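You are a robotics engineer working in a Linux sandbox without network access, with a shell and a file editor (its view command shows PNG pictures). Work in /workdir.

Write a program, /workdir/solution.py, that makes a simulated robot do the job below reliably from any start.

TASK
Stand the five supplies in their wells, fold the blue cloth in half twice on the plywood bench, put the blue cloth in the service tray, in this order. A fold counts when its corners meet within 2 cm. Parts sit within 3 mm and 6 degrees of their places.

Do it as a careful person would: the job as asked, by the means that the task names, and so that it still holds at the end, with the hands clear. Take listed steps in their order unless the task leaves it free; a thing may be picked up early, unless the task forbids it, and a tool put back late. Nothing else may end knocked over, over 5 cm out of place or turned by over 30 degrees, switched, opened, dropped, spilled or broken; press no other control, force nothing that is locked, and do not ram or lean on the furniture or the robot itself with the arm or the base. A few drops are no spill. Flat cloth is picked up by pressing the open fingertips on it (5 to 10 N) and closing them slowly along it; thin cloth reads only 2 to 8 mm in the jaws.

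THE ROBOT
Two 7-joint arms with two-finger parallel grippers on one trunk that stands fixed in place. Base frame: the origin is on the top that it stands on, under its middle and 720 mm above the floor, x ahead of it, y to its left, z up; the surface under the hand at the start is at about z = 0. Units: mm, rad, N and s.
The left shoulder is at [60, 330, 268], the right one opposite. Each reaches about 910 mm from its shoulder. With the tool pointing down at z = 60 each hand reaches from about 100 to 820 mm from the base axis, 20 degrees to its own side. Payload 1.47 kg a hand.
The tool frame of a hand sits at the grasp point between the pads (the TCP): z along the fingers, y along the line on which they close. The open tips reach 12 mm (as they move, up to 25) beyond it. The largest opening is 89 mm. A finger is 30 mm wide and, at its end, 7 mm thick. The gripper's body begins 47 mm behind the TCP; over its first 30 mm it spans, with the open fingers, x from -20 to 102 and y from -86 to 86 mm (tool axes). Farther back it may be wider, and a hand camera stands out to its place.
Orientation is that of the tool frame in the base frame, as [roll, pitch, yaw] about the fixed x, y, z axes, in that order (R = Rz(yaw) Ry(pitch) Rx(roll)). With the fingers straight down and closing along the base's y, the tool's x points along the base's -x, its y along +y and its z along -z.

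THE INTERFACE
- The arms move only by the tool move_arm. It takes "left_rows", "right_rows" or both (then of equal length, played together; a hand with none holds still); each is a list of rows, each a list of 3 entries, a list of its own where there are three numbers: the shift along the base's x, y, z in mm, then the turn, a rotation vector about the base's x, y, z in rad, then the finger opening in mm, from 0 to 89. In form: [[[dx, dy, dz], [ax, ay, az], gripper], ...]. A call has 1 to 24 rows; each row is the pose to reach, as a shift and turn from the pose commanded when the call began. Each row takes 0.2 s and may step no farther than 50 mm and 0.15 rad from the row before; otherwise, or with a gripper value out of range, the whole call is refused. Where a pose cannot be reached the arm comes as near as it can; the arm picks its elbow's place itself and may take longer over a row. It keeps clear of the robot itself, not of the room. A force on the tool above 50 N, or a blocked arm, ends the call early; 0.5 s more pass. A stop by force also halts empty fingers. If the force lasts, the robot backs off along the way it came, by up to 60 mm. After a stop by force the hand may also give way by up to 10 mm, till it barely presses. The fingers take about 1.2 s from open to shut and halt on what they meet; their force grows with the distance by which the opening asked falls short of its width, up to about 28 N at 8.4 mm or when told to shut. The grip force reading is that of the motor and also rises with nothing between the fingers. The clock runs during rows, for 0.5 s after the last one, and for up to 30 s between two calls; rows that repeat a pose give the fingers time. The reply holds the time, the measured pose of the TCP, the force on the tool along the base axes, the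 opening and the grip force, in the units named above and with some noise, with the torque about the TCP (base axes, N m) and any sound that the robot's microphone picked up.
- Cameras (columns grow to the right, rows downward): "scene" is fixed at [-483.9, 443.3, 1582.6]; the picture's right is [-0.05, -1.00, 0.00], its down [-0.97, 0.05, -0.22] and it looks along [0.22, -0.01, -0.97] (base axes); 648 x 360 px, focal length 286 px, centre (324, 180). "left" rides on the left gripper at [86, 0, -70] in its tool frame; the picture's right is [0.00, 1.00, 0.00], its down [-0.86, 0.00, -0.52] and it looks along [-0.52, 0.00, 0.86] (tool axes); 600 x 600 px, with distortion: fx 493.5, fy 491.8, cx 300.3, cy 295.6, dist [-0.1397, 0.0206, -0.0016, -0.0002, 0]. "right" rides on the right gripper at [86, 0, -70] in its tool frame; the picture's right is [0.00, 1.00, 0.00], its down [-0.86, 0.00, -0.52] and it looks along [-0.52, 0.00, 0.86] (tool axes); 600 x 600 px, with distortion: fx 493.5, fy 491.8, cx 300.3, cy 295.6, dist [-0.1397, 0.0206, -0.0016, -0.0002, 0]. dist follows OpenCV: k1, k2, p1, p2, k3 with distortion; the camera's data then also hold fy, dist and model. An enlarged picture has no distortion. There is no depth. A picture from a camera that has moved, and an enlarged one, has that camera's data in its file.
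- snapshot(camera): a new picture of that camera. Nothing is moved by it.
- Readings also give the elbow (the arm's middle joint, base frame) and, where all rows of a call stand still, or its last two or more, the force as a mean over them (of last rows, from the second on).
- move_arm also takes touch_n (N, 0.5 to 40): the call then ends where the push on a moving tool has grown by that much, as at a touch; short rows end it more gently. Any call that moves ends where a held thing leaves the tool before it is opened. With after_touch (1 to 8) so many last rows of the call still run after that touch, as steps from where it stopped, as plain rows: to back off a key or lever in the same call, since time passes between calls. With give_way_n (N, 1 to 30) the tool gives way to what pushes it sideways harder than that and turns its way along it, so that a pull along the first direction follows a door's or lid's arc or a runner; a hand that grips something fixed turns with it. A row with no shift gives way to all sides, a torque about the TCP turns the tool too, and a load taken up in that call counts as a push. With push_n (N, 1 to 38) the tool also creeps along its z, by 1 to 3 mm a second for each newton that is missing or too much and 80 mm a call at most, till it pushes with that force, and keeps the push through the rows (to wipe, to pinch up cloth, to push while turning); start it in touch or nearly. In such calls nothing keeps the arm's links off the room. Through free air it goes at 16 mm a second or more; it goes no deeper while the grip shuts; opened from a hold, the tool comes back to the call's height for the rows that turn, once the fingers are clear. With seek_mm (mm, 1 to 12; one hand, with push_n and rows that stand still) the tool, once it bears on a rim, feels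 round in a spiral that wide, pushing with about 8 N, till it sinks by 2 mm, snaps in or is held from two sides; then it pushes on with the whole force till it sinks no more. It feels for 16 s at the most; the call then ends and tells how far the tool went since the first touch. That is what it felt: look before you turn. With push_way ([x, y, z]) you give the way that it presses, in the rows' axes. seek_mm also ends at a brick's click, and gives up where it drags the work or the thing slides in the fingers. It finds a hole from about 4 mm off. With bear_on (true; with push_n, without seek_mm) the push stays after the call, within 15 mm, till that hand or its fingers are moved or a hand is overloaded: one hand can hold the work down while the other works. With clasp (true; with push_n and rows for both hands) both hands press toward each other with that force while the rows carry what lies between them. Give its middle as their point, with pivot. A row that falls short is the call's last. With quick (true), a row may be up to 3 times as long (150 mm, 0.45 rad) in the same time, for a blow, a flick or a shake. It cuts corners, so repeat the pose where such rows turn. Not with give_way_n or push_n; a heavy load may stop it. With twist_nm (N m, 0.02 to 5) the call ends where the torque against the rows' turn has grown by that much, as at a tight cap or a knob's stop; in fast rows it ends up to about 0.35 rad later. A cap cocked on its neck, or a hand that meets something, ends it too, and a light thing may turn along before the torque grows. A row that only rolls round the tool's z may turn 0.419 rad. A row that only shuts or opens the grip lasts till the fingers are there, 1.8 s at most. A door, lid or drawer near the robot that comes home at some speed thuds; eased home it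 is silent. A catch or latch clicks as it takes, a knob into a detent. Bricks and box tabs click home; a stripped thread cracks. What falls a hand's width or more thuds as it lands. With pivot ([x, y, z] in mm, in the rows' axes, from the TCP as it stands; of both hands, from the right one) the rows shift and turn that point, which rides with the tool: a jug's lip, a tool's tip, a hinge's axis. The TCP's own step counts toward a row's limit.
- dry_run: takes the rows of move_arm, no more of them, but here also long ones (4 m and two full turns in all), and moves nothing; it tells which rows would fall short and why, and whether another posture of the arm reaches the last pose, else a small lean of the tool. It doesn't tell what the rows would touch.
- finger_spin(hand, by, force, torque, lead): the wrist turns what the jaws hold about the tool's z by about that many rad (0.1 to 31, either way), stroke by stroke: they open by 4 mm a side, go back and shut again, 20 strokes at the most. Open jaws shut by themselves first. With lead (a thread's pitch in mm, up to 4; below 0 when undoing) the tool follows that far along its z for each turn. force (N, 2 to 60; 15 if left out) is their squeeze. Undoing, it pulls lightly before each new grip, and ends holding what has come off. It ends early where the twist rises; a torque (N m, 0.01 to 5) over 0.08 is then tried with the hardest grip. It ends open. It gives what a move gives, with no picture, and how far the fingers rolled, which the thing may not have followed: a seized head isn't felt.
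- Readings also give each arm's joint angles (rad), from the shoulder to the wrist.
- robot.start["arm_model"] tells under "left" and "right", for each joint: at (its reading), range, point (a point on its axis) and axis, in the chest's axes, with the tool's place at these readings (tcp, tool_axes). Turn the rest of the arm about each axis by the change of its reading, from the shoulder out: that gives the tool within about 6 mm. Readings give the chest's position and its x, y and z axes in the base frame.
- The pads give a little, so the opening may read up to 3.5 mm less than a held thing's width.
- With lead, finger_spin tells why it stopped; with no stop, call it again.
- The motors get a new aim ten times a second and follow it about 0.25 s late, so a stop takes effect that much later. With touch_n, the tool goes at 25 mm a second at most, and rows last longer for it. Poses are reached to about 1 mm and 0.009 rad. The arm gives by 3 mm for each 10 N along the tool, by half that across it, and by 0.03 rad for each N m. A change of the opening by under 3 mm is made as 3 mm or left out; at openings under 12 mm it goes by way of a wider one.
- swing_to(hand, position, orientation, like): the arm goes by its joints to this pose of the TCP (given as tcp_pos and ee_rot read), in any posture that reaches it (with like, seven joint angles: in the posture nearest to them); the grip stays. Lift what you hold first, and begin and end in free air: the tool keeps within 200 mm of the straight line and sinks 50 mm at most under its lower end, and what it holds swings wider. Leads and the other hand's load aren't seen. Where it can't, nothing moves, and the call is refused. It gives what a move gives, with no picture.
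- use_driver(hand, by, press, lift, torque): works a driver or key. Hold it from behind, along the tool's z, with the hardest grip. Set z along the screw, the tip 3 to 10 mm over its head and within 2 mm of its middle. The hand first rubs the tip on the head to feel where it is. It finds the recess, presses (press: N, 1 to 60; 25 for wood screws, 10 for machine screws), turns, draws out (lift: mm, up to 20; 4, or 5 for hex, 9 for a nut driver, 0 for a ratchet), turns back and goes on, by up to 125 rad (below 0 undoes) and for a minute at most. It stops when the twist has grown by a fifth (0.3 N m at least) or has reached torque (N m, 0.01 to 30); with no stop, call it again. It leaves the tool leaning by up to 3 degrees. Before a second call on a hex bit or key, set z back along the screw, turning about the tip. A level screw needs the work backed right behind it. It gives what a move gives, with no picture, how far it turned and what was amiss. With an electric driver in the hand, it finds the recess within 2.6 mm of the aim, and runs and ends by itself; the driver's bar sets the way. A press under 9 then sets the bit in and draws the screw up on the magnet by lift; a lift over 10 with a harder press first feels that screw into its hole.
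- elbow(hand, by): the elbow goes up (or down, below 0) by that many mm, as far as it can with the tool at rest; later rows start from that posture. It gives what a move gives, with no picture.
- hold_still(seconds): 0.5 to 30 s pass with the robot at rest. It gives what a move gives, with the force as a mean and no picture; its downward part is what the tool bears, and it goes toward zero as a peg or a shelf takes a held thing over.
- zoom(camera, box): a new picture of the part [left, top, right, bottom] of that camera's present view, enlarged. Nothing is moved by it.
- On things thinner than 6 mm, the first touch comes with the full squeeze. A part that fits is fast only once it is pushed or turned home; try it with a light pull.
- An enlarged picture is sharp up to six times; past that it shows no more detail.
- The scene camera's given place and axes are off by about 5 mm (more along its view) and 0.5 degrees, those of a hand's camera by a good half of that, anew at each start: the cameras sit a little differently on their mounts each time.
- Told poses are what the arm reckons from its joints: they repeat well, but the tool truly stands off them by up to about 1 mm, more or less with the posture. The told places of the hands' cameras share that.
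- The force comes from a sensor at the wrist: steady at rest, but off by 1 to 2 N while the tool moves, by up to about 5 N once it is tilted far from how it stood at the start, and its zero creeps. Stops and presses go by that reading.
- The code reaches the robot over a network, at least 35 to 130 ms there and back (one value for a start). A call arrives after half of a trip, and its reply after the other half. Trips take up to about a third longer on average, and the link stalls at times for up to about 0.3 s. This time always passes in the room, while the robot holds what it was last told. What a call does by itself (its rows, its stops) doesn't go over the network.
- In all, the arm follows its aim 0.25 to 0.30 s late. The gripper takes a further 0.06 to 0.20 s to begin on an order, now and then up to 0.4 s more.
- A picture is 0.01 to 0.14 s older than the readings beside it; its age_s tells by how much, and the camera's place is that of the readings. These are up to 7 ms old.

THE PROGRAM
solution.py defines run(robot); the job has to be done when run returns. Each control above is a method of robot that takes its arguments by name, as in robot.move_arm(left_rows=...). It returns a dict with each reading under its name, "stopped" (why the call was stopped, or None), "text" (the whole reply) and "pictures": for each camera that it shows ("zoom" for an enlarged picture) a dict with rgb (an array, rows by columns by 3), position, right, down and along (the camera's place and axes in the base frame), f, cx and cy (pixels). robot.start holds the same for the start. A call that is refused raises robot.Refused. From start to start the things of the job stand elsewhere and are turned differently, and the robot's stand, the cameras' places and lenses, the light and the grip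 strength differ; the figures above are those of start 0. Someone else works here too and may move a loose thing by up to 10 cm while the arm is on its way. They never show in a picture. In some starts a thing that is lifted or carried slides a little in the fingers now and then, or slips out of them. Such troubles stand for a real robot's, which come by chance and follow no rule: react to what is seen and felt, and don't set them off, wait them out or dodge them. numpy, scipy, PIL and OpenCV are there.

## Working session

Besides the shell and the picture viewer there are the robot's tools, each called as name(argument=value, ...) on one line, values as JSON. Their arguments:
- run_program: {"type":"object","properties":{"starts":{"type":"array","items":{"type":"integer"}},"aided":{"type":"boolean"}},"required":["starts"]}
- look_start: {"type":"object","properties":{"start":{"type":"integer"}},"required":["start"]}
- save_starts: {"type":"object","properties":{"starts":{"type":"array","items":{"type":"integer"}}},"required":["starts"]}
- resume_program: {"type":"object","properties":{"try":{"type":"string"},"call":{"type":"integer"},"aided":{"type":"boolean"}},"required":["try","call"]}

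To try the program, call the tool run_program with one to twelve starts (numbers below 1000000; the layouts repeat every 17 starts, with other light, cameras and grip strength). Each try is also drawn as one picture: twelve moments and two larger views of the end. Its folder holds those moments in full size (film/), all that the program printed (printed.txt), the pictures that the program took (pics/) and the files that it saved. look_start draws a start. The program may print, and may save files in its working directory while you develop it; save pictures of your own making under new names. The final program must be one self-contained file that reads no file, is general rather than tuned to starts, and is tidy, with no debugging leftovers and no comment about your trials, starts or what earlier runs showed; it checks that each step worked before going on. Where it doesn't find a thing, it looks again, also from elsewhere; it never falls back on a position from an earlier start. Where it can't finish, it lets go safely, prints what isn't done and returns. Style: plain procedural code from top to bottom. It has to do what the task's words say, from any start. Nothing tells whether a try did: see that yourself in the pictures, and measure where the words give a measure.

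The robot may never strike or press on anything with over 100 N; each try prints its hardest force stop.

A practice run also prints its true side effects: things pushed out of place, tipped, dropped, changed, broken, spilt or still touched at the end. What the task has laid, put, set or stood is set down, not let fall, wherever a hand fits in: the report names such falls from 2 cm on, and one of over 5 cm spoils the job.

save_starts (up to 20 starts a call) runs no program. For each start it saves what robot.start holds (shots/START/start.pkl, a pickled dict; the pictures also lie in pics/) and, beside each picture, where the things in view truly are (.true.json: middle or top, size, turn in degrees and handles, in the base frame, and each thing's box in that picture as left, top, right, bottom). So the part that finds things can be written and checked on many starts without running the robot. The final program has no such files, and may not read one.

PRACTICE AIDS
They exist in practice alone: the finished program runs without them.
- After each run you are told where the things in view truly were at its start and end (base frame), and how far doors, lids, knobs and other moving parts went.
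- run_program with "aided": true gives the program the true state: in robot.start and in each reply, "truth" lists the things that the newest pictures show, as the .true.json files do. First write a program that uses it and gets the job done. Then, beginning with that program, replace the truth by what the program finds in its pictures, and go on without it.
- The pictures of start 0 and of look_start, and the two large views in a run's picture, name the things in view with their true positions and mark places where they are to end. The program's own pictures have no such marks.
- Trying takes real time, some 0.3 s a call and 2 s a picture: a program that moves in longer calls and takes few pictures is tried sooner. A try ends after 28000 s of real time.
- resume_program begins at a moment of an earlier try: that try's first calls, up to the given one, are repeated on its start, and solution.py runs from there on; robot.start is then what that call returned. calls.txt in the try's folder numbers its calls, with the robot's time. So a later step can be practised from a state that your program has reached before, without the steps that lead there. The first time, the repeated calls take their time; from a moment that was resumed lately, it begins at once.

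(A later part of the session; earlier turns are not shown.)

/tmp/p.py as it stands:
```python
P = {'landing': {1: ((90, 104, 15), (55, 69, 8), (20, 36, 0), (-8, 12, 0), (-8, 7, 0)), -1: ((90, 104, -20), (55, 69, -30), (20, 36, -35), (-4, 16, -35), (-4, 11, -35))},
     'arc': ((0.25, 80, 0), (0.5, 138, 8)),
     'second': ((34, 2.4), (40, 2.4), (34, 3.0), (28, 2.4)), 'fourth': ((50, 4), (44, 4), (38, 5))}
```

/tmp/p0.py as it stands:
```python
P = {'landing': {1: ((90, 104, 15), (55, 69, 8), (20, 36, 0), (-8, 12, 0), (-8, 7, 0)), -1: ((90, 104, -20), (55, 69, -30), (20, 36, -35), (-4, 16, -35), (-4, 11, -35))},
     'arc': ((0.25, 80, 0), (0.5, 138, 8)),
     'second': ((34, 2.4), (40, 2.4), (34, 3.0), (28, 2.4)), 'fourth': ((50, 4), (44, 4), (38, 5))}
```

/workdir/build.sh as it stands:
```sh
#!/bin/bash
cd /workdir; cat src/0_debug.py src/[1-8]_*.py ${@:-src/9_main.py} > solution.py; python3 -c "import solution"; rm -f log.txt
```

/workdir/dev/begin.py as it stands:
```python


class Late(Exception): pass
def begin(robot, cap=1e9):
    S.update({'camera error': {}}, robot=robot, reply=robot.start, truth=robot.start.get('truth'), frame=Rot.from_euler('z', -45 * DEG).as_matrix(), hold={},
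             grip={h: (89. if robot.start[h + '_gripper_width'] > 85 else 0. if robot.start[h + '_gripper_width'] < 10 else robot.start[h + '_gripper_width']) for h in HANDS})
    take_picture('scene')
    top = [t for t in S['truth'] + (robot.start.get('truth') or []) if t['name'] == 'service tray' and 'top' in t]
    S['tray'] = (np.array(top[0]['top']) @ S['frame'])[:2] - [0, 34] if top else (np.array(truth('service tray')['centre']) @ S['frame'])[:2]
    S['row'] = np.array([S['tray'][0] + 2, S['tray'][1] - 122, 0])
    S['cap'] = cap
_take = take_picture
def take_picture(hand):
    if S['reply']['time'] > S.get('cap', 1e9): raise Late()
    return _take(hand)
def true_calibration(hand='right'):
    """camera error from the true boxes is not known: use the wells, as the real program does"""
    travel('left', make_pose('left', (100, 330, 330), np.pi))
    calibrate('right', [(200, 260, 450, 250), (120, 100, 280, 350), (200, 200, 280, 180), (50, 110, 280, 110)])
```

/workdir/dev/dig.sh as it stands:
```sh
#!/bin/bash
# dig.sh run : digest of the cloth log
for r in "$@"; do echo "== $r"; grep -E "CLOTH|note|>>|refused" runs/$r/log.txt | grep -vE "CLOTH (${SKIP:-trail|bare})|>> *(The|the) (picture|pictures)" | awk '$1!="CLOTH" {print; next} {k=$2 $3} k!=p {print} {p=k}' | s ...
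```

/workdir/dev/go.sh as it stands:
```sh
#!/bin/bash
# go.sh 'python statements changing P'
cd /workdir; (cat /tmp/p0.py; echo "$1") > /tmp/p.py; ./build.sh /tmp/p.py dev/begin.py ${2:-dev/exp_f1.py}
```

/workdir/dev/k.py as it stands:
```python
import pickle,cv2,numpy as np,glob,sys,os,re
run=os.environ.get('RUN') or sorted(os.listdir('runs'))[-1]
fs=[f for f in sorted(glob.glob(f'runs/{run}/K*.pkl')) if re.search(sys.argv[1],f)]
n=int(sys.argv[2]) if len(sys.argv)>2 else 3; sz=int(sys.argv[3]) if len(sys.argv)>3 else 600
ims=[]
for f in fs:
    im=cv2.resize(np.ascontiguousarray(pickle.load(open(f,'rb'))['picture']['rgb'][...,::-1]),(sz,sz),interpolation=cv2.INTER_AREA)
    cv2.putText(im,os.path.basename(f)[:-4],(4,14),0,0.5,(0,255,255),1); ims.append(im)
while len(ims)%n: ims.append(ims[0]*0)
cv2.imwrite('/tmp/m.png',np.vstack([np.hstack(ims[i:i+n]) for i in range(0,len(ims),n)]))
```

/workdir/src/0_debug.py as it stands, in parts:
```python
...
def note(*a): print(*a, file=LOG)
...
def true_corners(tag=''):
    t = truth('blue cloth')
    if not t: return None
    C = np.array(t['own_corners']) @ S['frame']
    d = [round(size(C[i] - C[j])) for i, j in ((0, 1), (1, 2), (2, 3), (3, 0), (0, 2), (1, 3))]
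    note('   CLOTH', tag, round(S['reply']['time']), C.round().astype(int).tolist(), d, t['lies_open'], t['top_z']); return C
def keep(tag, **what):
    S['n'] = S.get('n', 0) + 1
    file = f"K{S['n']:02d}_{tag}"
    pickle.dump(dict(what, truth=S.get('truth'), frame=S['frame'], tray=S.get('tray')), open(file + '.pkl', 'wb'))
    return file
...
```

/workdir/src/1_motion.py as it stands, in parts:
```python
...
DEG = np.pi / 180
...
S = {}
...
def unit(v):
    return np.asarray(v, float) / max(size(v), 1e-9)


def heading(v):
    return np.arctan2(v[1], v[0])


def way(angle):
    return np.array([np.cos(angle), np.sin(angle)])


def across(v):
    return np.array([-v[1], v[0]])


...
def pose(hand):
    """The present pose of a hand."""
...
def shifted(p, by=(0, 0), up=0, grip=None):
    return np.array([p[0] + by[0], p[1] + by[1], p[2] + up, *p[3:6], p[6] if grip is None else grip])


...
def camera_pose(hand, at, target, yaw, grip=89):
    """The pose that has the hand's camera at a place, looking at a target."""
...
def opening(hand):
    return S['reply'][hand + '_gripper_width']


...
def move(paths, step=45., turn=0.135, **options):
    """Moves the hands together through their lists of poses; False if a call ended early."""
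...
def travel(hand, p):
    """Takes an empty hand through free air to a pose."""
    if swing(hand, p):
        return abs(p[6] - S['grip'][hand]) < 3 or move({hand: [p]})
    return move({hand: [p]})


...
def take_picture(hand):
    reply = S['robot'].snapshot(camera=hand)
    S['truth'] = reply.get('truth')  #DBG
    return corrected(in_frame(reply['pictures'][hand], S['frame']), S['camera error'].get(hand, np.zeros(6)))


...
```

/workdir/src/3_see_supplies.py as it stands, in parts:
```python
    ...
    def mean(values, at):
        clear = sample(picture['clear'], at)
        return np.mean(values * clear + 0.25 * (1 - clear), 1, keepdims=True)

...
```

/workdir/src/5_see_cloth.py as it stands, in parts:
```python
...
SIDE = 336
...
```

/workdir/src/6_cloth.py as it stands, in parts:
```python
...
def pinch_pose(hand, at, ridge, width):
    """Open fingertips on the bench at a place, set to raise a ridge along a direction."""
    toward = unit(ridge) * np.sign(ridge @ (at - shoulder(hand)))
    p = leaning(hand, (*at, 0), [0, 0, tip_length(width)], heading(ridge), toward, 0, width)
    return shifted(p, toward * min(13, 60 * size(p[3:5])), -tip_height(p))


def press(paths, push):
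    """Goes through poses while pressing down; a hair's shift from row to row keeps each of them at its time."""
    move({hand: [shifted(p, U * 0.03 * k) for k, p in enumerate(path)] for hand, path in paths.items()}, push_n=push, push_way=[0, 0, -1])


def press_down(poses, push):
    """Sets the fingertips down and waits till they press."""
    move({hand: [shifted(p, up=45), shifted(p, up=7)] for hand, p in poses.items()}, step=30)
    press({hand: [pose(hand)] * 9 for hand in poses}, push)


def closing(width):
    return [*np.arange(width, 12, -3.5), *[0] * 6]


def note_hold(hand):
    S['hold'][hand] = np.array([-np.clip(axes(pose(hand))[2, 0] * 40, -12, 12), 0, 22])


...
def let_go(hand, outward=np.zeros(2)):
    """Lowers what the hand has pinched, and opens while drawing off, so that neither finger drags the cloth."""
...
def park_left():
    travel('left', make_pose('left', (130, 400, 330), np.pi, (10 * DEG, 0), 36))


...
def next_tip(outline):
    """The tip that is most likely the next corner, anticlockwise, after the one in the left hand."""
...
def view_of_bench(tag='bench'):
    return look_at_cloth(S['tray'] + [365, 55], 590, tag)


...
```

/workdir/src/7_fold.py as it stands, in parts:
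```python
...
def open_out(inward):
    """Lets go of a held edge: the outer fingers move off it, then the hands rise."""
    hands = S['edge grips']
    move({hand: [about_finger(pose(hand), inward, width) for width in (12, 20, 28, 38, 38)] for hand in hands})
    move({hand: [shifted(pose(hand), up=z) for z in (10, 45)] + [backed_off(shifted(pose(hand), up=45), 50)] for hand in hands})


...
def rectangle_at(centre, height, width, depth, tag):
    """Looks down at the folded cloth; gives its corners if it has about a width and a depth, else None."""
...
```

View /tmp/m.png

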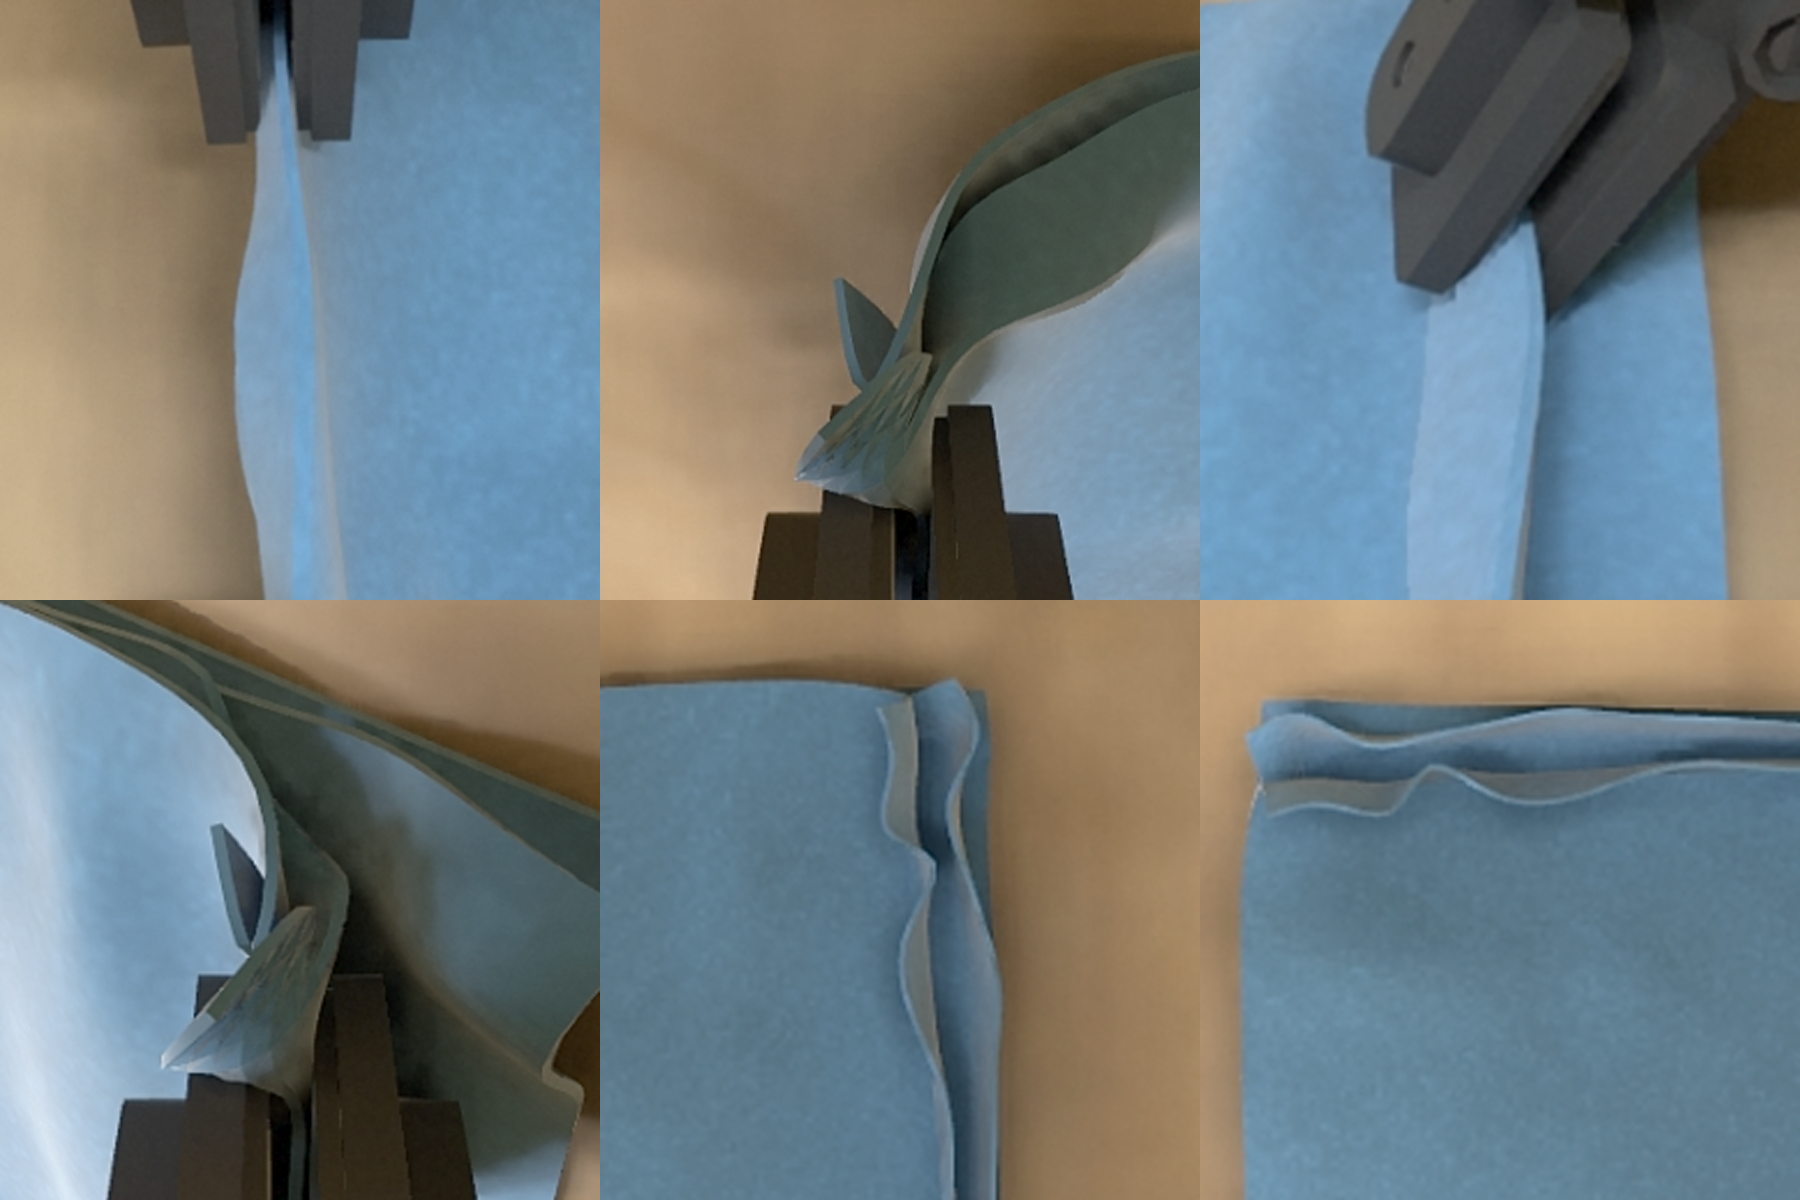

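```bash
cd /workdir && cat > dev/exp_m1.py <<'E'

def side_look(tag, target, z=60):
    travel('left', camera_pose('left', np.array([target[0] - 170, target[1] + 190, 230]), [*target, z], -45 * DEG))
    keep(tag, picture=take_picture('left')); true_corners(tag)

def fold_middle(corners):
    middle, along = corners.mean(0), unit(corners[0] - corners[1] + corners[3] - corners[2])
    width = P['width']
    p = pinch_pose('right', middle + along * P['offset'] + across(along) * P['side'], -across(along), width)
    travel('right', shifted(p, up=110))
    press_down({'right': p}, P['push'])
    press({'right': [shifted(pose('right'), grip=w) for w in closing(width)]}, P['push'])
    note_hold('right')
    side_look('pinched', middle, 10)
    p = pose('right')
    move({'right': [shifted(p, up=50)]}, step=25)
    keep('lift', picture=take_picture('left')); true_corners('lift')
    move({'right': [shifted(p, up=185), shifted(p, along * 70, 185)]}, step=25)
    move({'right': [pose('right')] * 4})
    keep('hang', picture=take_picture('left')); true_corners('hang')
    park_left()
    move({'right': [shifted(p, along * a, z) for a, z in P['lay']]}, step=16)
    keep('laid', picture=take_picture('right')); true_corners('laid')
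    S['edge grips'] = {'right': None}
    open_out(along)
    return rectangle_at(middle - along * 50, 330, SIDE / 2, SIDE / 2, 'square')

def run(robot):
    begin(robot)
    S['edge'] = S['tray'][1] + 248
    S['work'] = np.array([max(S['tray'][0], 345), min(S['edge'], 368)])
    corners = rectangle_at(np.array([S['work'][0] + 323, S['edge'] - 150]), 420, SIDE, SIDE / 2, 'strip')
    corners = fold_middle(corners)
    side_look('side', corners.mean(0), 10)
E
dev/go.sh "P.update(width=50, offset=0, side=0, push=8, lay=((70,150),(30,120),(-60,55),(-120,15),(-130,5)))" dev/exp_m1.py
```

```text
(no output)
```

resume_program(try="071_start8", call=84, aided=true)

```text
start 8: the program ran to its end; ended at 229 s after 30 calls; force stops 0; side effects: none; picture: runs/074_start8/film.png
truly, at the start (base frame, mm): contact spray can middle [76.0, 152.0, 19.0], turned -132.0 degrees; flux bottle middle [118.0, 45.0, 47.0], turned 135.0 degrees; solder tube middle [151.0, -103.0, 12.0], turned 139.0 degrees; glue tube middle [312.0, 3.0, 42.0], turned -110.0 degrees; paste jar middle [273.0, 175.0, 22.0], turned -47.0 degrees; blue cloth middle [590.0, -598.0, 21.0], its own corners [[658.0, -687.0, 8.0], [667.0, -590.0, 1.0], [561.0, -501.0, 1.0], [540.0, -690.0, 1.0]], 20% lying open; plywood bench top [134.0, -219.0, 0.0], turned 135.0 degrees; service tray top [370.0, -153.0, 4.0], turned 135.0 degrees; service tray middle [346.0, -177.0, 15.0], turned 135.0 degrees; supplies mat middle [205.0, 35.0, 6.0], turned 135.0 degrees
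truly, at the end (base frame, mm): contact spray can middle [76.0, 152.0, 19.0], turned -132.0 degrees; flux bottle middle [118.0, 45.0, 47.0], turned 135.0 degrees; solder tube middle [151.0, -103.0, 12.0], turned 139.0 degrees; glue tube middle [312.0, 3.0, 42.0], turned -110.0 degrees; paste jar middle [273.0, 175.0, 22.0], turned -47.0 degrees; blue cloth middle [594.0, -296.0, 5.0], its own corners [[708.0, -300.0, 4.0], [700.0, -278.0, 2.0], [694.0, -287.0, 5.0], [706.0, -305.0, 1.0]], 27% lying open; plywood bench top [134.0, -219.0, 0.0], turned 135.0 degrees; service tray top [370.0, -153.0, 4.0], turned 135.0 degrees; service tray middle [346.0, -177.0, 15.0], turned 135.0 degrees
```

```bash
cd /workdir; SKIP=trail dev/dig.sh $(ls runs | tail -1); python3 dev/k.py 'pinched|lift|hang|laid|square|side' 3 500
```

```text
== 074_start8
C strip 180 [[852,286,3],[528,283,5],[525,286,1],[855,295,1]] [325,6,330,9,327,328] 0.5 18.0
sides strip [338. 166. 342. 164.] [0,5,2,1] 56922
swing refused [590.4 321.  190.    0.2  -0.3   5.5  89. ] it found no way there; nothing moved
>> left hand out of reach,approached as far as the arm can: row 19 (row 19: the arm is stretched; short by 22.0 mm and 0.105 rad)
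C pinched 199 [[841,286,3],[544,280,5],[542,284,1],[844,296,1]] [297,6,303,10,300,300] 0.46 26.0
C lift 200 [[822,284,3],[564,284,5],[561,287,1],[824,293,1]] [258,6,263,9,260,261] 0.39 63.0
C hang 204 [[778,290,37],[752,284,37],[765,281,35],[766,284,29]] [26,13,6,16,15,16] 0.07 203.0
C laid 214 [[713,288,5],[692,298,2],[694,288,6],[715,284,1]] [23,10,22,7,18,27] 0.26 24.0
C square 223 [[713,288,4],[692,298,2],[694,288,5],[715,284,1]] [23,11,22,6,19,28] 0.27 22.0
sides square [179. 172. 175. 175.] [9,2,2,2] 30226
C side 229 [[713,288,4],[692,298,2],[694,288,5],[715,284,1]] [23,11,22,6,19,28] 0.27 22.0
```

View /tmp/m.png

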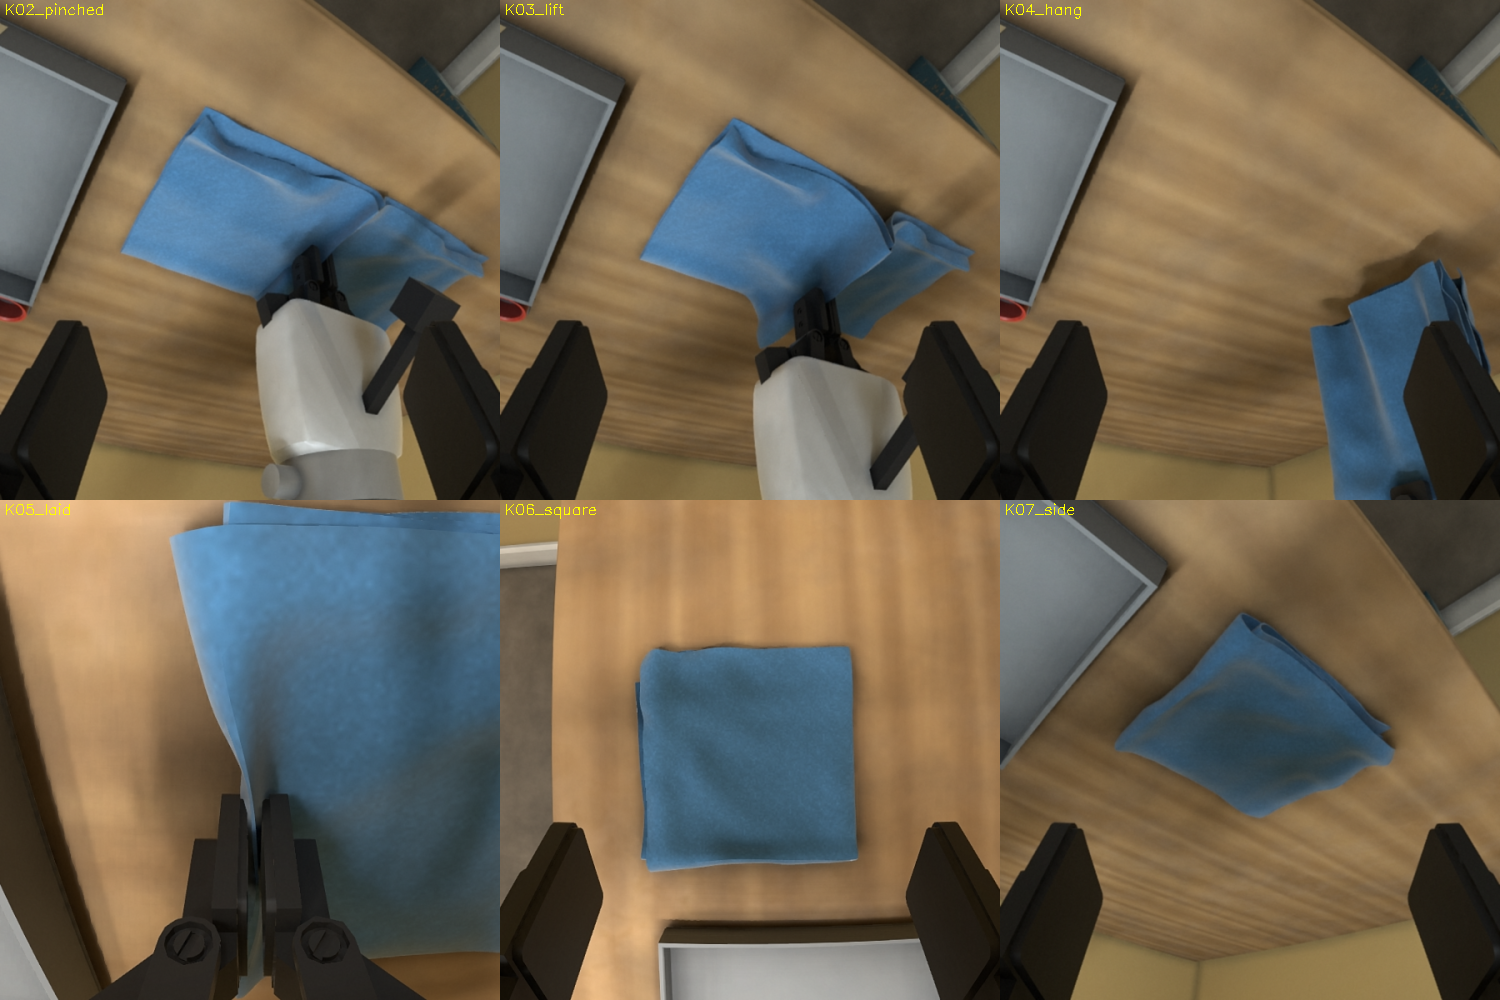

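```bash
cd /workdir && for s in 0 2 3 4 5 6 7 8 9 15; do echo "-- $s"; grep -E "CLOTH (bench|strip)|spread\?" runs/071_start$s/log.txt | sed 's/, /,/g; s/^ *//; s/^CLOTH//' | cut -c1-120 | awk '/strip/{print p2; print p1; print; exit} {p2=p1; p1=$0}'; done; python3 - <<'E'
import pickle,cv2,numpy as np,glob,os
ims=[]
for s in (0,2,3,4,5,6,7,8,9,15):
    fs=sorted(glob.glob(f'runs/071_start{s}/K*.png'))
    i=[k for k,f in enumerate(fs) if 'strip' in f][0]
    b=[f for f in fs[:i] if 'bench' in f][-1]
    im=cv2.imread(b)[80:580,0:480]; im=cv2.resize(im,(360,375),interpolation=cv2.INTER_AREA); cv2.putText(im,str(s),(4,14),0,0.5,(0,255,255),1); ims.append(im)
cv2.imwrite('/tmp/m.png',np.vstack([np.hstack(ims[:5]),np.hstack(ims[5:])]))
E
```

```text
-- 0
 bench 139 [[896,334,5],[569,325,12],[567,33,1],[875,8,4]] [328,293,309,327,446,441] 0.89 27.0
note spread? 333 0.01 0.89 0.97 0.01 0.05 6 1
 strip 183 [[861,291,5],[537,286,8],[528,296,3],[861,296,4]] [323,15,333,5,332,324] 0.5 19.0
-- 2
 bench 139 [[837,327,1],[505,335,11],[526,21,18],[808,51,8]] [332,315,283,278,436,415] 0.85 22.0
note spread? 332 -0.03 0.85 0.9 -0.05 0.06 2 1
 strip 179 [[805,284,2],[479,281,14],[473,293,1],[803,298,4]] [326,19,330,14,332,324] 0.51 17.0
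-- 3
 bench 154 [[927,301,1],[867,-1,1],[545,39,5],[595,348,1]] [308,324,313,335,463,442] 0.94 18.0
note spread? 337 -0.14 0.93 0.94 -0.03 0.06 4 2
 strip 194 [[855,293,3],[860,297,3],[525,308,1],[530,293,4]] [6,335,17,325,331,330] 0.5 17.0
-- 4
 bench 138 [[933,291,4],[604,351,1],[560,48,1],[839,-9,1]] [334,306,285,314,445,430] 0.89 27.0
note spread? 332 -0.18 0.88 0.99 0.01 0.04 2 1
 strip 178 [[855,286,3],[526,283,3],[526,301,1],[858,286,1]] [329,18,332,3,329,332] 0.5 18.0
-- 5
 bench 169 [[872,310,8],[542,356,8],[508,45,1],[833,21,2]] [333,312,326,292,451,443] 0.92 25.0
note spread? 330 -0.14 0.91 0.98 -0.01 -0.01 1 1
 strip 207 [[825,296,18],[499,308,7],[501,316,4],[831,299,1]] [326,9,330,18,325,332] 0.51 22.0
-- 6
 bench 145 [[915,310,4],[597,341,13],[549,25,5],[863,-4,1]] [320,319,315,318,464,436] 0.96 13.0
note spread? 333 -0.13 0.95 0.97 -0.02 0.03 10 0
 strip 188 [[849,293,6],[547,273,14],[544,287,1],[848,302,16]] [302,19,304,14,304,302] 0.49 20.0
-- 7
 bench 141 [[827,335,1],[820,6,1],[523,33,8],[494,331,1]] [329,298,299,334,429,460] 0.92 28.0
note spread? 335 0.01 0.93 1.0 0.0 0.05 1 3
 strip 184 [[804,278,7],[810,291,6],[479,295,4],[479,293,6]] [15,332,3,325,326,331] 0.51 17.0
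-- 8
 bench 138 [[875,331,1],[542,322,5],[581,30,1],[877,23,2]] [333,294,296,308,421,449] 0.87 27.0
note spread? 332 0.04 0.87 0.96 0.01 0.06 1 4
 strip 177 [[852,286,3],[528,283,5],[525,286,1],[855,295,1]] [325,6,330,9,327,328] 0.5 18.0
-- 9
 bench 162 [[907,324,1],[576,348,4],[561,35,1],[861,6,2]] [332,313,301,321,450,446] 0.9 21.0
note spread? 332 -0.08 0.9 0.9 -0.0 0.05 3 1
 strip 205 [[850,290,3],[527,274,5],[522,283,4],[853,293,1]] [324,10,331,4,328,327] 0.5 17.0
-- 15
 bench 135 [[856,381,4],[531,380,16],[502,88,4],[820,59,10]] [325,294,319,325,460,432] 0.95 17.0
note spread? 334 -0.05 0.95 0.94 -0.02 0.06 11 0
 strip 172 [[823,392,6],[506,423,22],[486,409,1],[812,342,1]] [319,32,332,51,337,317] 0.45 22.0
```

View /tmp/m.png

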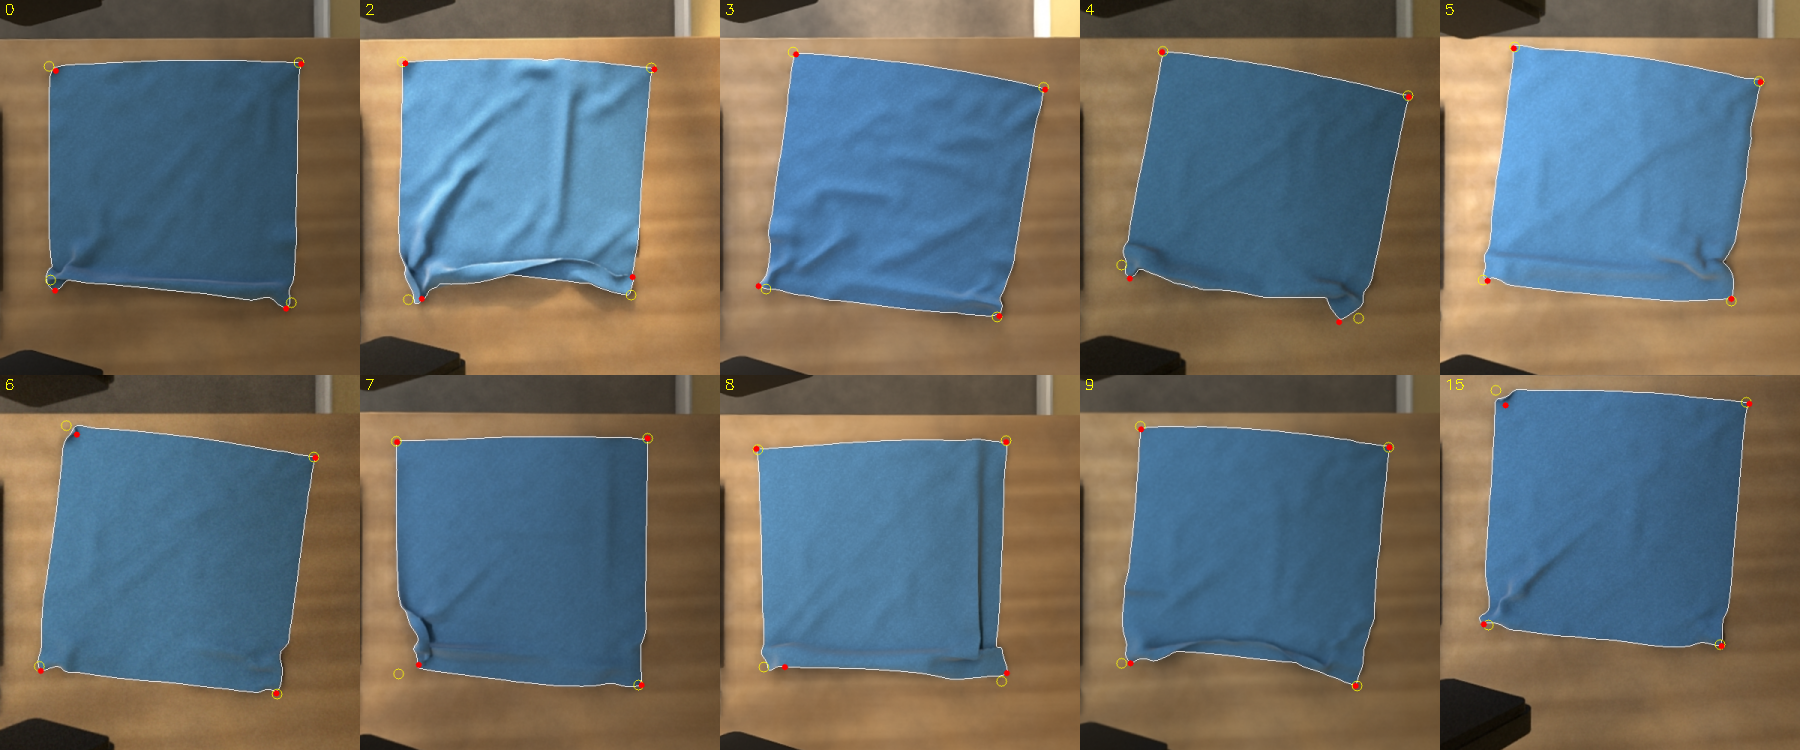

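```bash
cd /workdir && grep -E "^ *19[0-9]\.[0-9]|^ *20[0-4]\.[0-9]" runs/074_start8/log.txt | grep " r \[" | cut -c1-90; dev/dig.sh 071_start10 | head -24; awk '$2>84 && $2<96' runs/071_start10/calls.txt; dev/dig.sh 071_start1 | head -24;  awk '$2>100 && $2<112' runs/071_start1/calls.txt; grep -h "note pinched" runs/071_start*/log.txt | awk '{print $3,$4}' | sort | tr '\n' ' '
```

```text
 194.1  r [690.7 207.   29. ] l[0.5 0.5] y271 F[-0.9 -0.5  8.6] w6.8 T[-64.  92. -10.] q[-
 200.2  r [688.9 205.1  73.6] l[0.3 0.4] y271 F[0.1 0.1 0.1] w4.0 T[-28.  -0. -30.] q[-0.1
 202.7  r [760.7 208.9 213.5] l[0.2 0.4] y271 F[-0.1  0.3 -0.2] w4.0 T[-49. -35. -30.] q[-
 204.1  r [760.7 208.9 213.4] l[0.3 0.4] y271 F[-0.1  0.2 -0.1] w4.0 T[-49. -21. -30.] q[-
== 071_start10
C bench 24 [[913,2,1],[882,110,2],[750,177,1],[792,-8,1]] [112,148,191,121,239,149] 0.27 65.0
spread? 176 0.61 0.26 0.53 0.25 0.25 12 76
pinched right 2.7
pinched left 6.8
span 348 363 6.8 2.7
C wide 90 [[665,80,1],[552,323,10],[661,66,1],[926,196,1]] [268,280,295,285,15,395] 0.46 34.0
spread? 315 0.43 0.45 0.17 0.0 0.0 19 196
pinched right 4.2
pinched right 4.9
pinched right 4.2
pinched right 4.6
span 270 268 7.2 4.6
C wide 178 [[845,29,10],[588,48,1],[861,13,18],[879,284,1]] [258,276,272,257,24,374] 0.42 31.0
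spread? 298 -0.05 0.41 0.41 -0.0 -0.0 172 6
pinched right 4.2
pinched right 4.6
pinched right 4.2
pinched right 4.2
span 274 272 2.7 4.2
C wide 269 [[844,36,10],[583,45,6],[866,22,15],[860,317,1]] [261,285,295,281,27,388] 0.43 29.0
spread? 317 0.43 0.42 0.34 0.41 0.48 87 6
C bench 277 [[844,36,10],[576,33,1],[866,22,15],[860,317,1]] [268,291,295,281,27,402] 0.44 29.0
spread? 288 0.07 0.42 0.09 0.12 0.15 159 5
40 86.0 s move_arm
41 88.8 s swing_to
42 90.1 s move_arm
43 90.2 s snapshot
44 92.7 s swing_to
45 94.1 s move_arm
46 95.7 s move_arm
== 071_start1
C bench 25 [[799,-47,8],[750,34,1],[628,24,1],[712,-118,9]] [95,122,165,113,185,157] 0.22 60.0
spread? 160 0.02 0.21 0.68 -0.15 -0.31 12 35
pinched right 3.2
pinched left 2.8
span 374 389 2.8 3.2
C wide 106 [[605,79,1],[499,333,1],[620,93,4],[880,198,27]] [275,269,281,300,20,405] 0.46 41.0
spread? 343 -0.05 0.45 0.26 -0.43 -0.45 10 88
pinched right 3.6
pinched right 4.1
pinched right 4.1
pinched right 4.1
span 256 254 2.8 4.1
C wide 203 [[756,28,8],[487,43,3],[748,42,16],[755,322,27]] [269,261,280,295,19,388] 0.43 30.0
spread? 288 -0.01 0.43 0 0.0 0.0 186 5
pinched right 4.1
pinched right 3.6
pinched right 3.6
pinched right 3.6
span 257 255 2.8 3.2
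C wide 288 [[719,8,8],[489,47,8],[740,16,4],[777,284,27]] [233,252,272,282,22,373] 0.41 32.0
spread? 285 -0.13 0.4 0 0.0 0.0 180 3
C bench 296 [[719,8,8],[490,47,8],[740,16,4],[777,284,27]] [232,252,272,282,22,372] 0.42 30.0
spread? 289 -0.14 0.41 0 -0.0 -0.0 184 3
40 102.1 s move_arm
41 104.3 s swing_to
42 106.5 s move_arm
43 106.7 s snapshot
44 109.3 s swing_to
45 110.8 s move_arm
left 0.0 left 0.0 left 2.0 left 2.3 left 2.3 left 2.4 left 2.4 left 2.7 left 2.7 left 2.7 left 2.8 left 2.8 left 2.9 left 2.9 left 3.7 left 4.4 left 6.8 right 0.0 right 0.0 right 0.7 right 1.1 right 2.0 right 2.0 right 2.1 right 2.1 right 2.3 right 2.4 right 2.4 right 2.7 right 2.7 right 2.7 right 2.7 right 2.7 right 2.7 right 2.7 right 2.8 right 2.8 right 2.9 right 3.2 right 3.2 right 3.4 right 3.6 right 3.6 right 3.6 right 3.6 right 3.6 right 3.6 right 3.6 right 3.9 right 3.9 right 4.0 right 4.1 right 4.1 right 4.1 right 4.1 right 4.2 right 4.2 right 4.2 right 4.2 right 4.2 right 4.2 right 4.2 right 4.2 right 4.2 right 4.2 right 4.2 right 4.6 right 4.6 right 4.6 right 4.6 right 4.6 right 4.9 right 4.9 right 4.9 right 6.1 right 6.8 right 6.8 right 8.4 
```

```bash
cd /workdir && cat > dev/exp_p1.py <<'E'

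def run(robot):
    begin(robot)
    S['edge'] = S['tray'][1] + 248
    note_hold('left')
    outline = view_of_bench('wide')
    place, inward, _ = next_tip(outline)
    for depth, width, push, turn in P['tests']:
        p = pinch_pose('right', place + inward * depth, way(heading(inward) + turn * DEG), width)
        move({'right': [shifted(pose('right'), grip=width)]})
        travel('right', shifted(p, up=60))
        move({'right': [shifted(p, up=25), shifted(p, up=6)]}, step=30)
        press({'right': [pose('right')] * (9 if push > 4 else 14)}, push)
        z = pose('right')[2] - p[2]
        press({'right': [shifted(pose('right'), grip=w) for w in closing(width)]}, push)
        p = pose('right')
        move({'right': [shifted(p, up=14), shifted(p, up=45)]})
        keep('p', picture=take_picture('right'))
        note('   note test', depth, width, push, turn, 'z', round(z, 1), 'w', opening('right')); true_corners('lifted')
        move({'right': [shifted(p, -inward * 6, up=3)]})
        let_go('right')
        outline = view_of_bench('wide')
        place, inward, _ = next_tip(outline)
E
dev/go.sh "P.update(tests=((30,18,8,0),(30,24,8,0),(38,36,1.5,0),(38,36,3,0),(38,26,3,0),(30,24,8,90),(38,36,3,90),(30,20,14,0)))" dev/exp_p1.py
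```

```text
(no output)
```

resume_program(try="071_start10", call=43, aided=true)

```text
start 10: the program ran to its end; ended at 305 s after 99 calls; force stops 0; side effects: screen cloth is still touched; picture: runs/075_start10/film.png
truly, at the start (base frame, mm): contact spray can middle [208.0, 76.0, 62.0], turned 38.0 degrees; flux bottle middle [143.0, 117.0, 47.0], turned -117.0 degrees; solder tube middle [121.0, -48.0, 12.0], turned 123.0 degrees; paste jar middle [297.0, 72.0, 36.0], turned -89.0 degrees; blue cloth middle [633.0, -511.0, 19.0], its own corners [[647.0, -644.0, 1.0], [702.0, -546.0, 2.0], [656.0, -405.0, 1.0], [554.0, -566.0, 1.0]], 27% lying open; plywood bench top [134.0, -219.0, 0.0], turned 135.0 degrees; service tray top [370.0, -153.0, 4.0], turned 135.0 degrees; service tray middle [346.0, -177.0, 15.0], turned 135.0 degrees; supplies mat middle [210.0, 62.0, 6.0], turned 123.0 degrees
truly, at the end (base frame, mm): contact spray can middle [208.0, 76.0, 62.0], turned 38.0 degrees; flux bottle middle [143.0, 117.0, 47.0], turned -117.0 degrees; solder tube middle [121.0, -48.0, 12.0], turned 123.0 degrees; paste jar middle [297.0, 72.0, 36.0], turned -89.0 degrees; blue cloth middle [622.0, -349.0, 6.0], its own corners [[490.0, -383.0, 2.0], [619.0, -163.0, 8.0], [463.0, -397.0, 9.0], [740.0, -532.0, 1.0]], 48% lying open; plywood bench top [134.0, -219.0, 0.0], turned 135.0 degrees; service tray top [370.0, -153.0, 4.0], turned 135.0 degrees; service tray middle [346.0, -177.0, 15.0], turned 135.0 degrees
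```

```bash
cd /workdir; SKIP=trail dev/dig.sh $(ls runs | tail -1); python3 dev/k.py '_p\.' 4 400
```

```text
== 075_start10
C wide 91 [[665,80,1],[552,323,10],[661,66,1],[926,196,1]] [268,280,295,285,15,395] 0.46 34.0
test 30 18 8 0 z 3.2 w 1.9
C lifted 108 [[664,81,1],[552,323,9],[662,69,54],[925,192,1]] [267,280,295,284,54,395] 0.44 54.0
C wide 115 [[663,81,2],[552,323,9],[659,62,6],[925,192,1]] [267,282,296,284,19,395] 0.46 32.0
test 30 24 8 0 z 3.2 w 2.3
C lifted 132 [[661,81,1],[552,324,9],[659,62,53],[923,189,1]] [266,286,297,283,55,395] 0.45 53.0
C wide 141 [[655,83,1],[552,324,9],[652,59,9],[923,189,1]] [263,283,300,288,25,395] 0.47 32.0
test 38 36 1.5 0 z 3.2 w 3.4
C lifted 164 [[660,82,56],[552,322,9],[655,59,64],[912,168,1]] [267,287,286,272,25,391] 0.42 65.0
C wide 171 [[653,78,7],[552,323,7],[645,55,13],[912,168,1]] [264,284,290,275,25,392] 0.47 31.0
test 38 36 3 0 z 2.8 w 4.2
C lifted 191 [[654,77,55],[552,322,9],[651,54,64],[904,155,1]] [269,291,280,268,25,390] 0.43 64.0
C wide 199 [[643,76,7],[552,323,7],[634,53,13],[904,155,1]] [263,282,289,273,26,390] 0.47 32.0
test 38 26 3 0 z 3.5 w 4.2
C lifted 221 [[644,77,55],[552,322,9],[639,54,63],[899,146,1]] [265,287,282,269,25,388] 0.42 63.0
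C wide 230 [[634,75,7],[552,323,7],[626,49,15],[899,146,1]] [261,284,289,275,28,389] 0.46 32.0
test 30 24 8 90 z 2.5 w 0.0
C lifted 247 [[631,71,3],[552,323,7],[626,49,4],[899,147,1]] [264,284,291,278,23,389] 0.47 32.0
C wide 256 [[631,71,3],[553,322,7],[624,48,3],[899,147,1]] [263,283,293,278,25,388] 0.48 32.0
test 38 36 3 90 z 2.1 w 1.5
C lifted 271 [[628,72,5],[553,322,8],[609,69,35],[899,147,1]] [261,261,303,282,36,388] 0.46 51.0
C wide 279 [[629,72,4],[553,322,8],[614,47,3],[899,147,1]] [262,282,302,280,29,388] 0.48 32.0
test 30 20 14 0 z 2.7 w 2.3
C lifted 296 [[627,70,4],[553,322,8],[615,47,51],[899,147,1]] [263,286,306,283,54,388] 0.46 51.0
C wide 305 [[617,76,2],[553,322,8],[608,47,9],[899,147,1]] [255,281,308,291,31,388] 0.48 32.0
```

View /tmp/m.png

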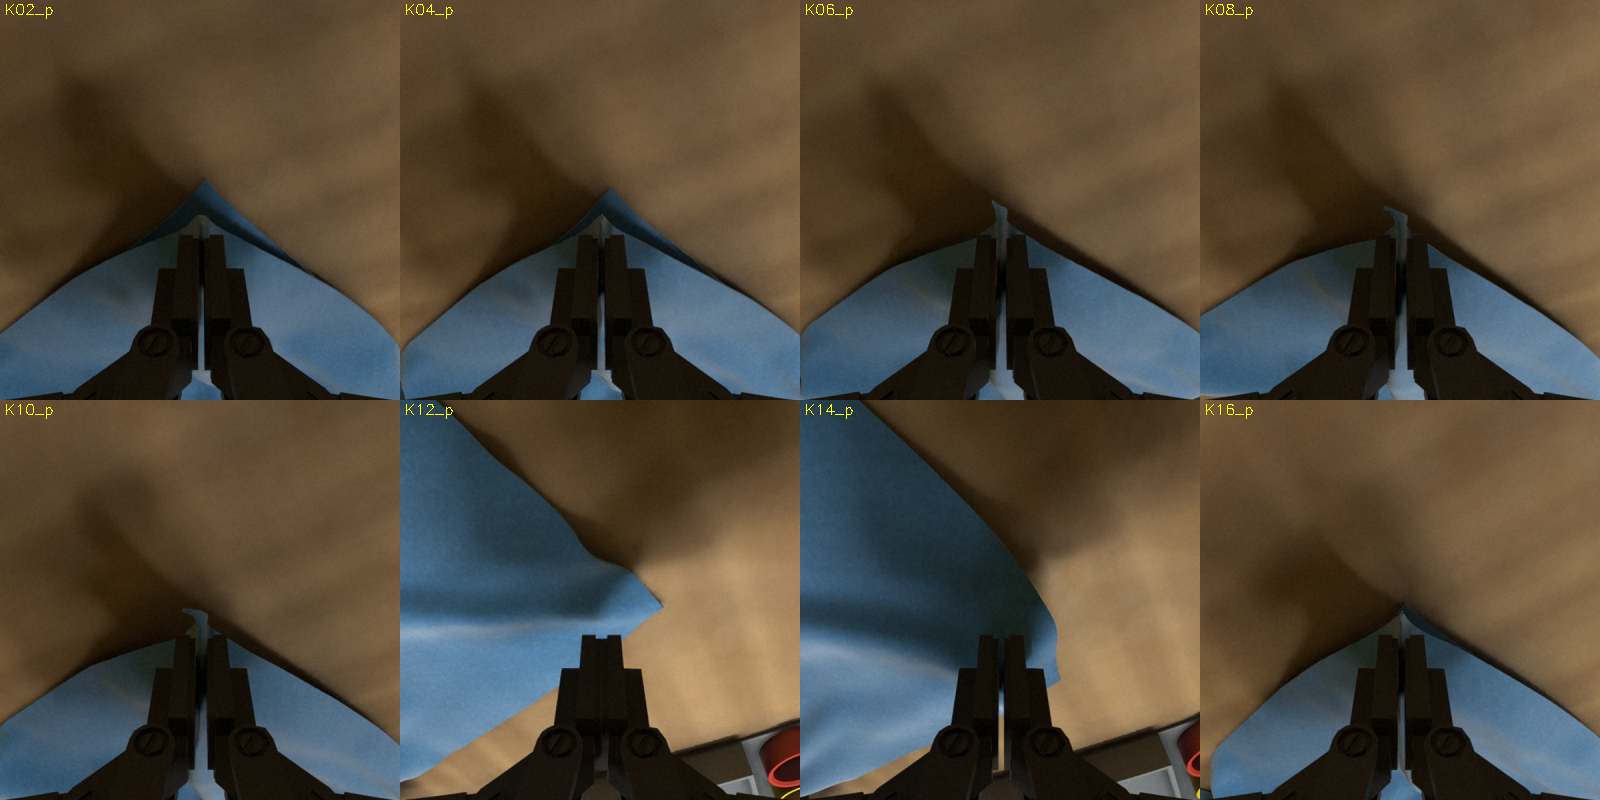

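```bash
cd /workdir && dev/dig.sh 071_start6 | head -32; ls runs/071_start6/K*.pkl | head -30 | xargs -n1 basename | tr '\n' ' '; RUN=071_start6 python3 dev/k.py 'K(0[5-9]|1[0-6])' 4 400
```

```text
== 071_start6
C bench 24 [[890,-41,1],[851,66,1],[735,86,1],[807,-63,2]] [114,118,165,86,200,137] 0.22 69.0
spread? 171 0.14 0.21 0.39 -0.19 0.08 24 45
pinched right 3.2
pinched left 2.9
span 349 364 2.9 3.2
C wide 88 [[940,215,11],[689,83,1],[546,344,1],[675,100,1]] [284,297,275,290,415,22] 0.42 34.0
spread? 406 -0.3 0.4 0.27 0.0 0.0 5 3
>> stopped in row 1 (right hand): the held thing left the tool; the commanded pose is now the measured one
pinched right 0.0
pinched right 2.4
span 267 265 2.9 2.4
C wide 138 [[915,310,4],[597,341,13],[578,47,1],[862,-4,1]] [320,294,289,318,427,435] 0.92 25.0
spread? 333 -0.13 0.9 0.97 -0.03 0.03 11 1
C bench 145 [[915,310,4],[597,341,13],[549,25,5],[863,-4,1]] [320,319,315,318,464,436] 0.96 13.0
spread? 333 -0.13 0.95 0.97 -0.02 0.03 10 0
bare left 0.0 2.4
bare right 0.0 2.9
ahead left [528. 285.] [527.8 284.2] 0.3
C ahead 174 [[850,158,134],[553,139,139],[546,284,1],[846,281,19]] [298,201,300,168,355,347] 0.52 144.0
ahead right [846. 293.] [852.9 290.2] 4.5
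C placed 178 [[849,291,5],[551,268,11],[545,288,1],[851,302,14]] [299,23,306,14,303,302] 0.49 18.0
C strip 188 [[849,293,6],[547,273,14],[544,287,1],[848,302,16]] [302,19,304,14,304,302] 0.49 20.0
sides strip [330. 166. 320. 163.] [2,9,1,2] 54208
C turned 204 [[690,-10,6],[677,289,13],[690,291,1],[699,-8,16]] [299,18,300,14,301,298] 0.49 19.0
sides turned [166. 323. 160. 326.] [8,2,0,2] 54114
bare left 0.0 3.2
bare right 1.0 2.9
C turned 230 [[714,30,6],[675,313,15],[680,336,1],[724,33,16]] [286,28,307,14,308,284] 0.48 20.0
sides turned [164. 310. 165. 325.] [2,0,1,1] 52615
bare left 0.0 6.4
bare right 0.01 3.2
K01_cal.pkl K02_cal.pkl K03_cal.pkl K04_cal.pkl K05_bench.pkl K06_trail.pkl K07_trail.pkl K08_wide.pkl K09_wide.pkl K10_bench.pkl K11_bare_left.pkl K12_bare_right.pkl K13_ahead_left.pkl K14_ahead_right.pkl K15_strip.pkl K16_turned.pkl K17_bare_left.pkl K18_bare_right.pkl K19_turned.pkl K20_bare_left.pkl K21_bare_right.pkl K22_ahead_left.pkl K23_ahead_right.pkl K24_square.pkl K25_bare_left.pkl K26_bare_right.pkl K27_tray.pkl 
```

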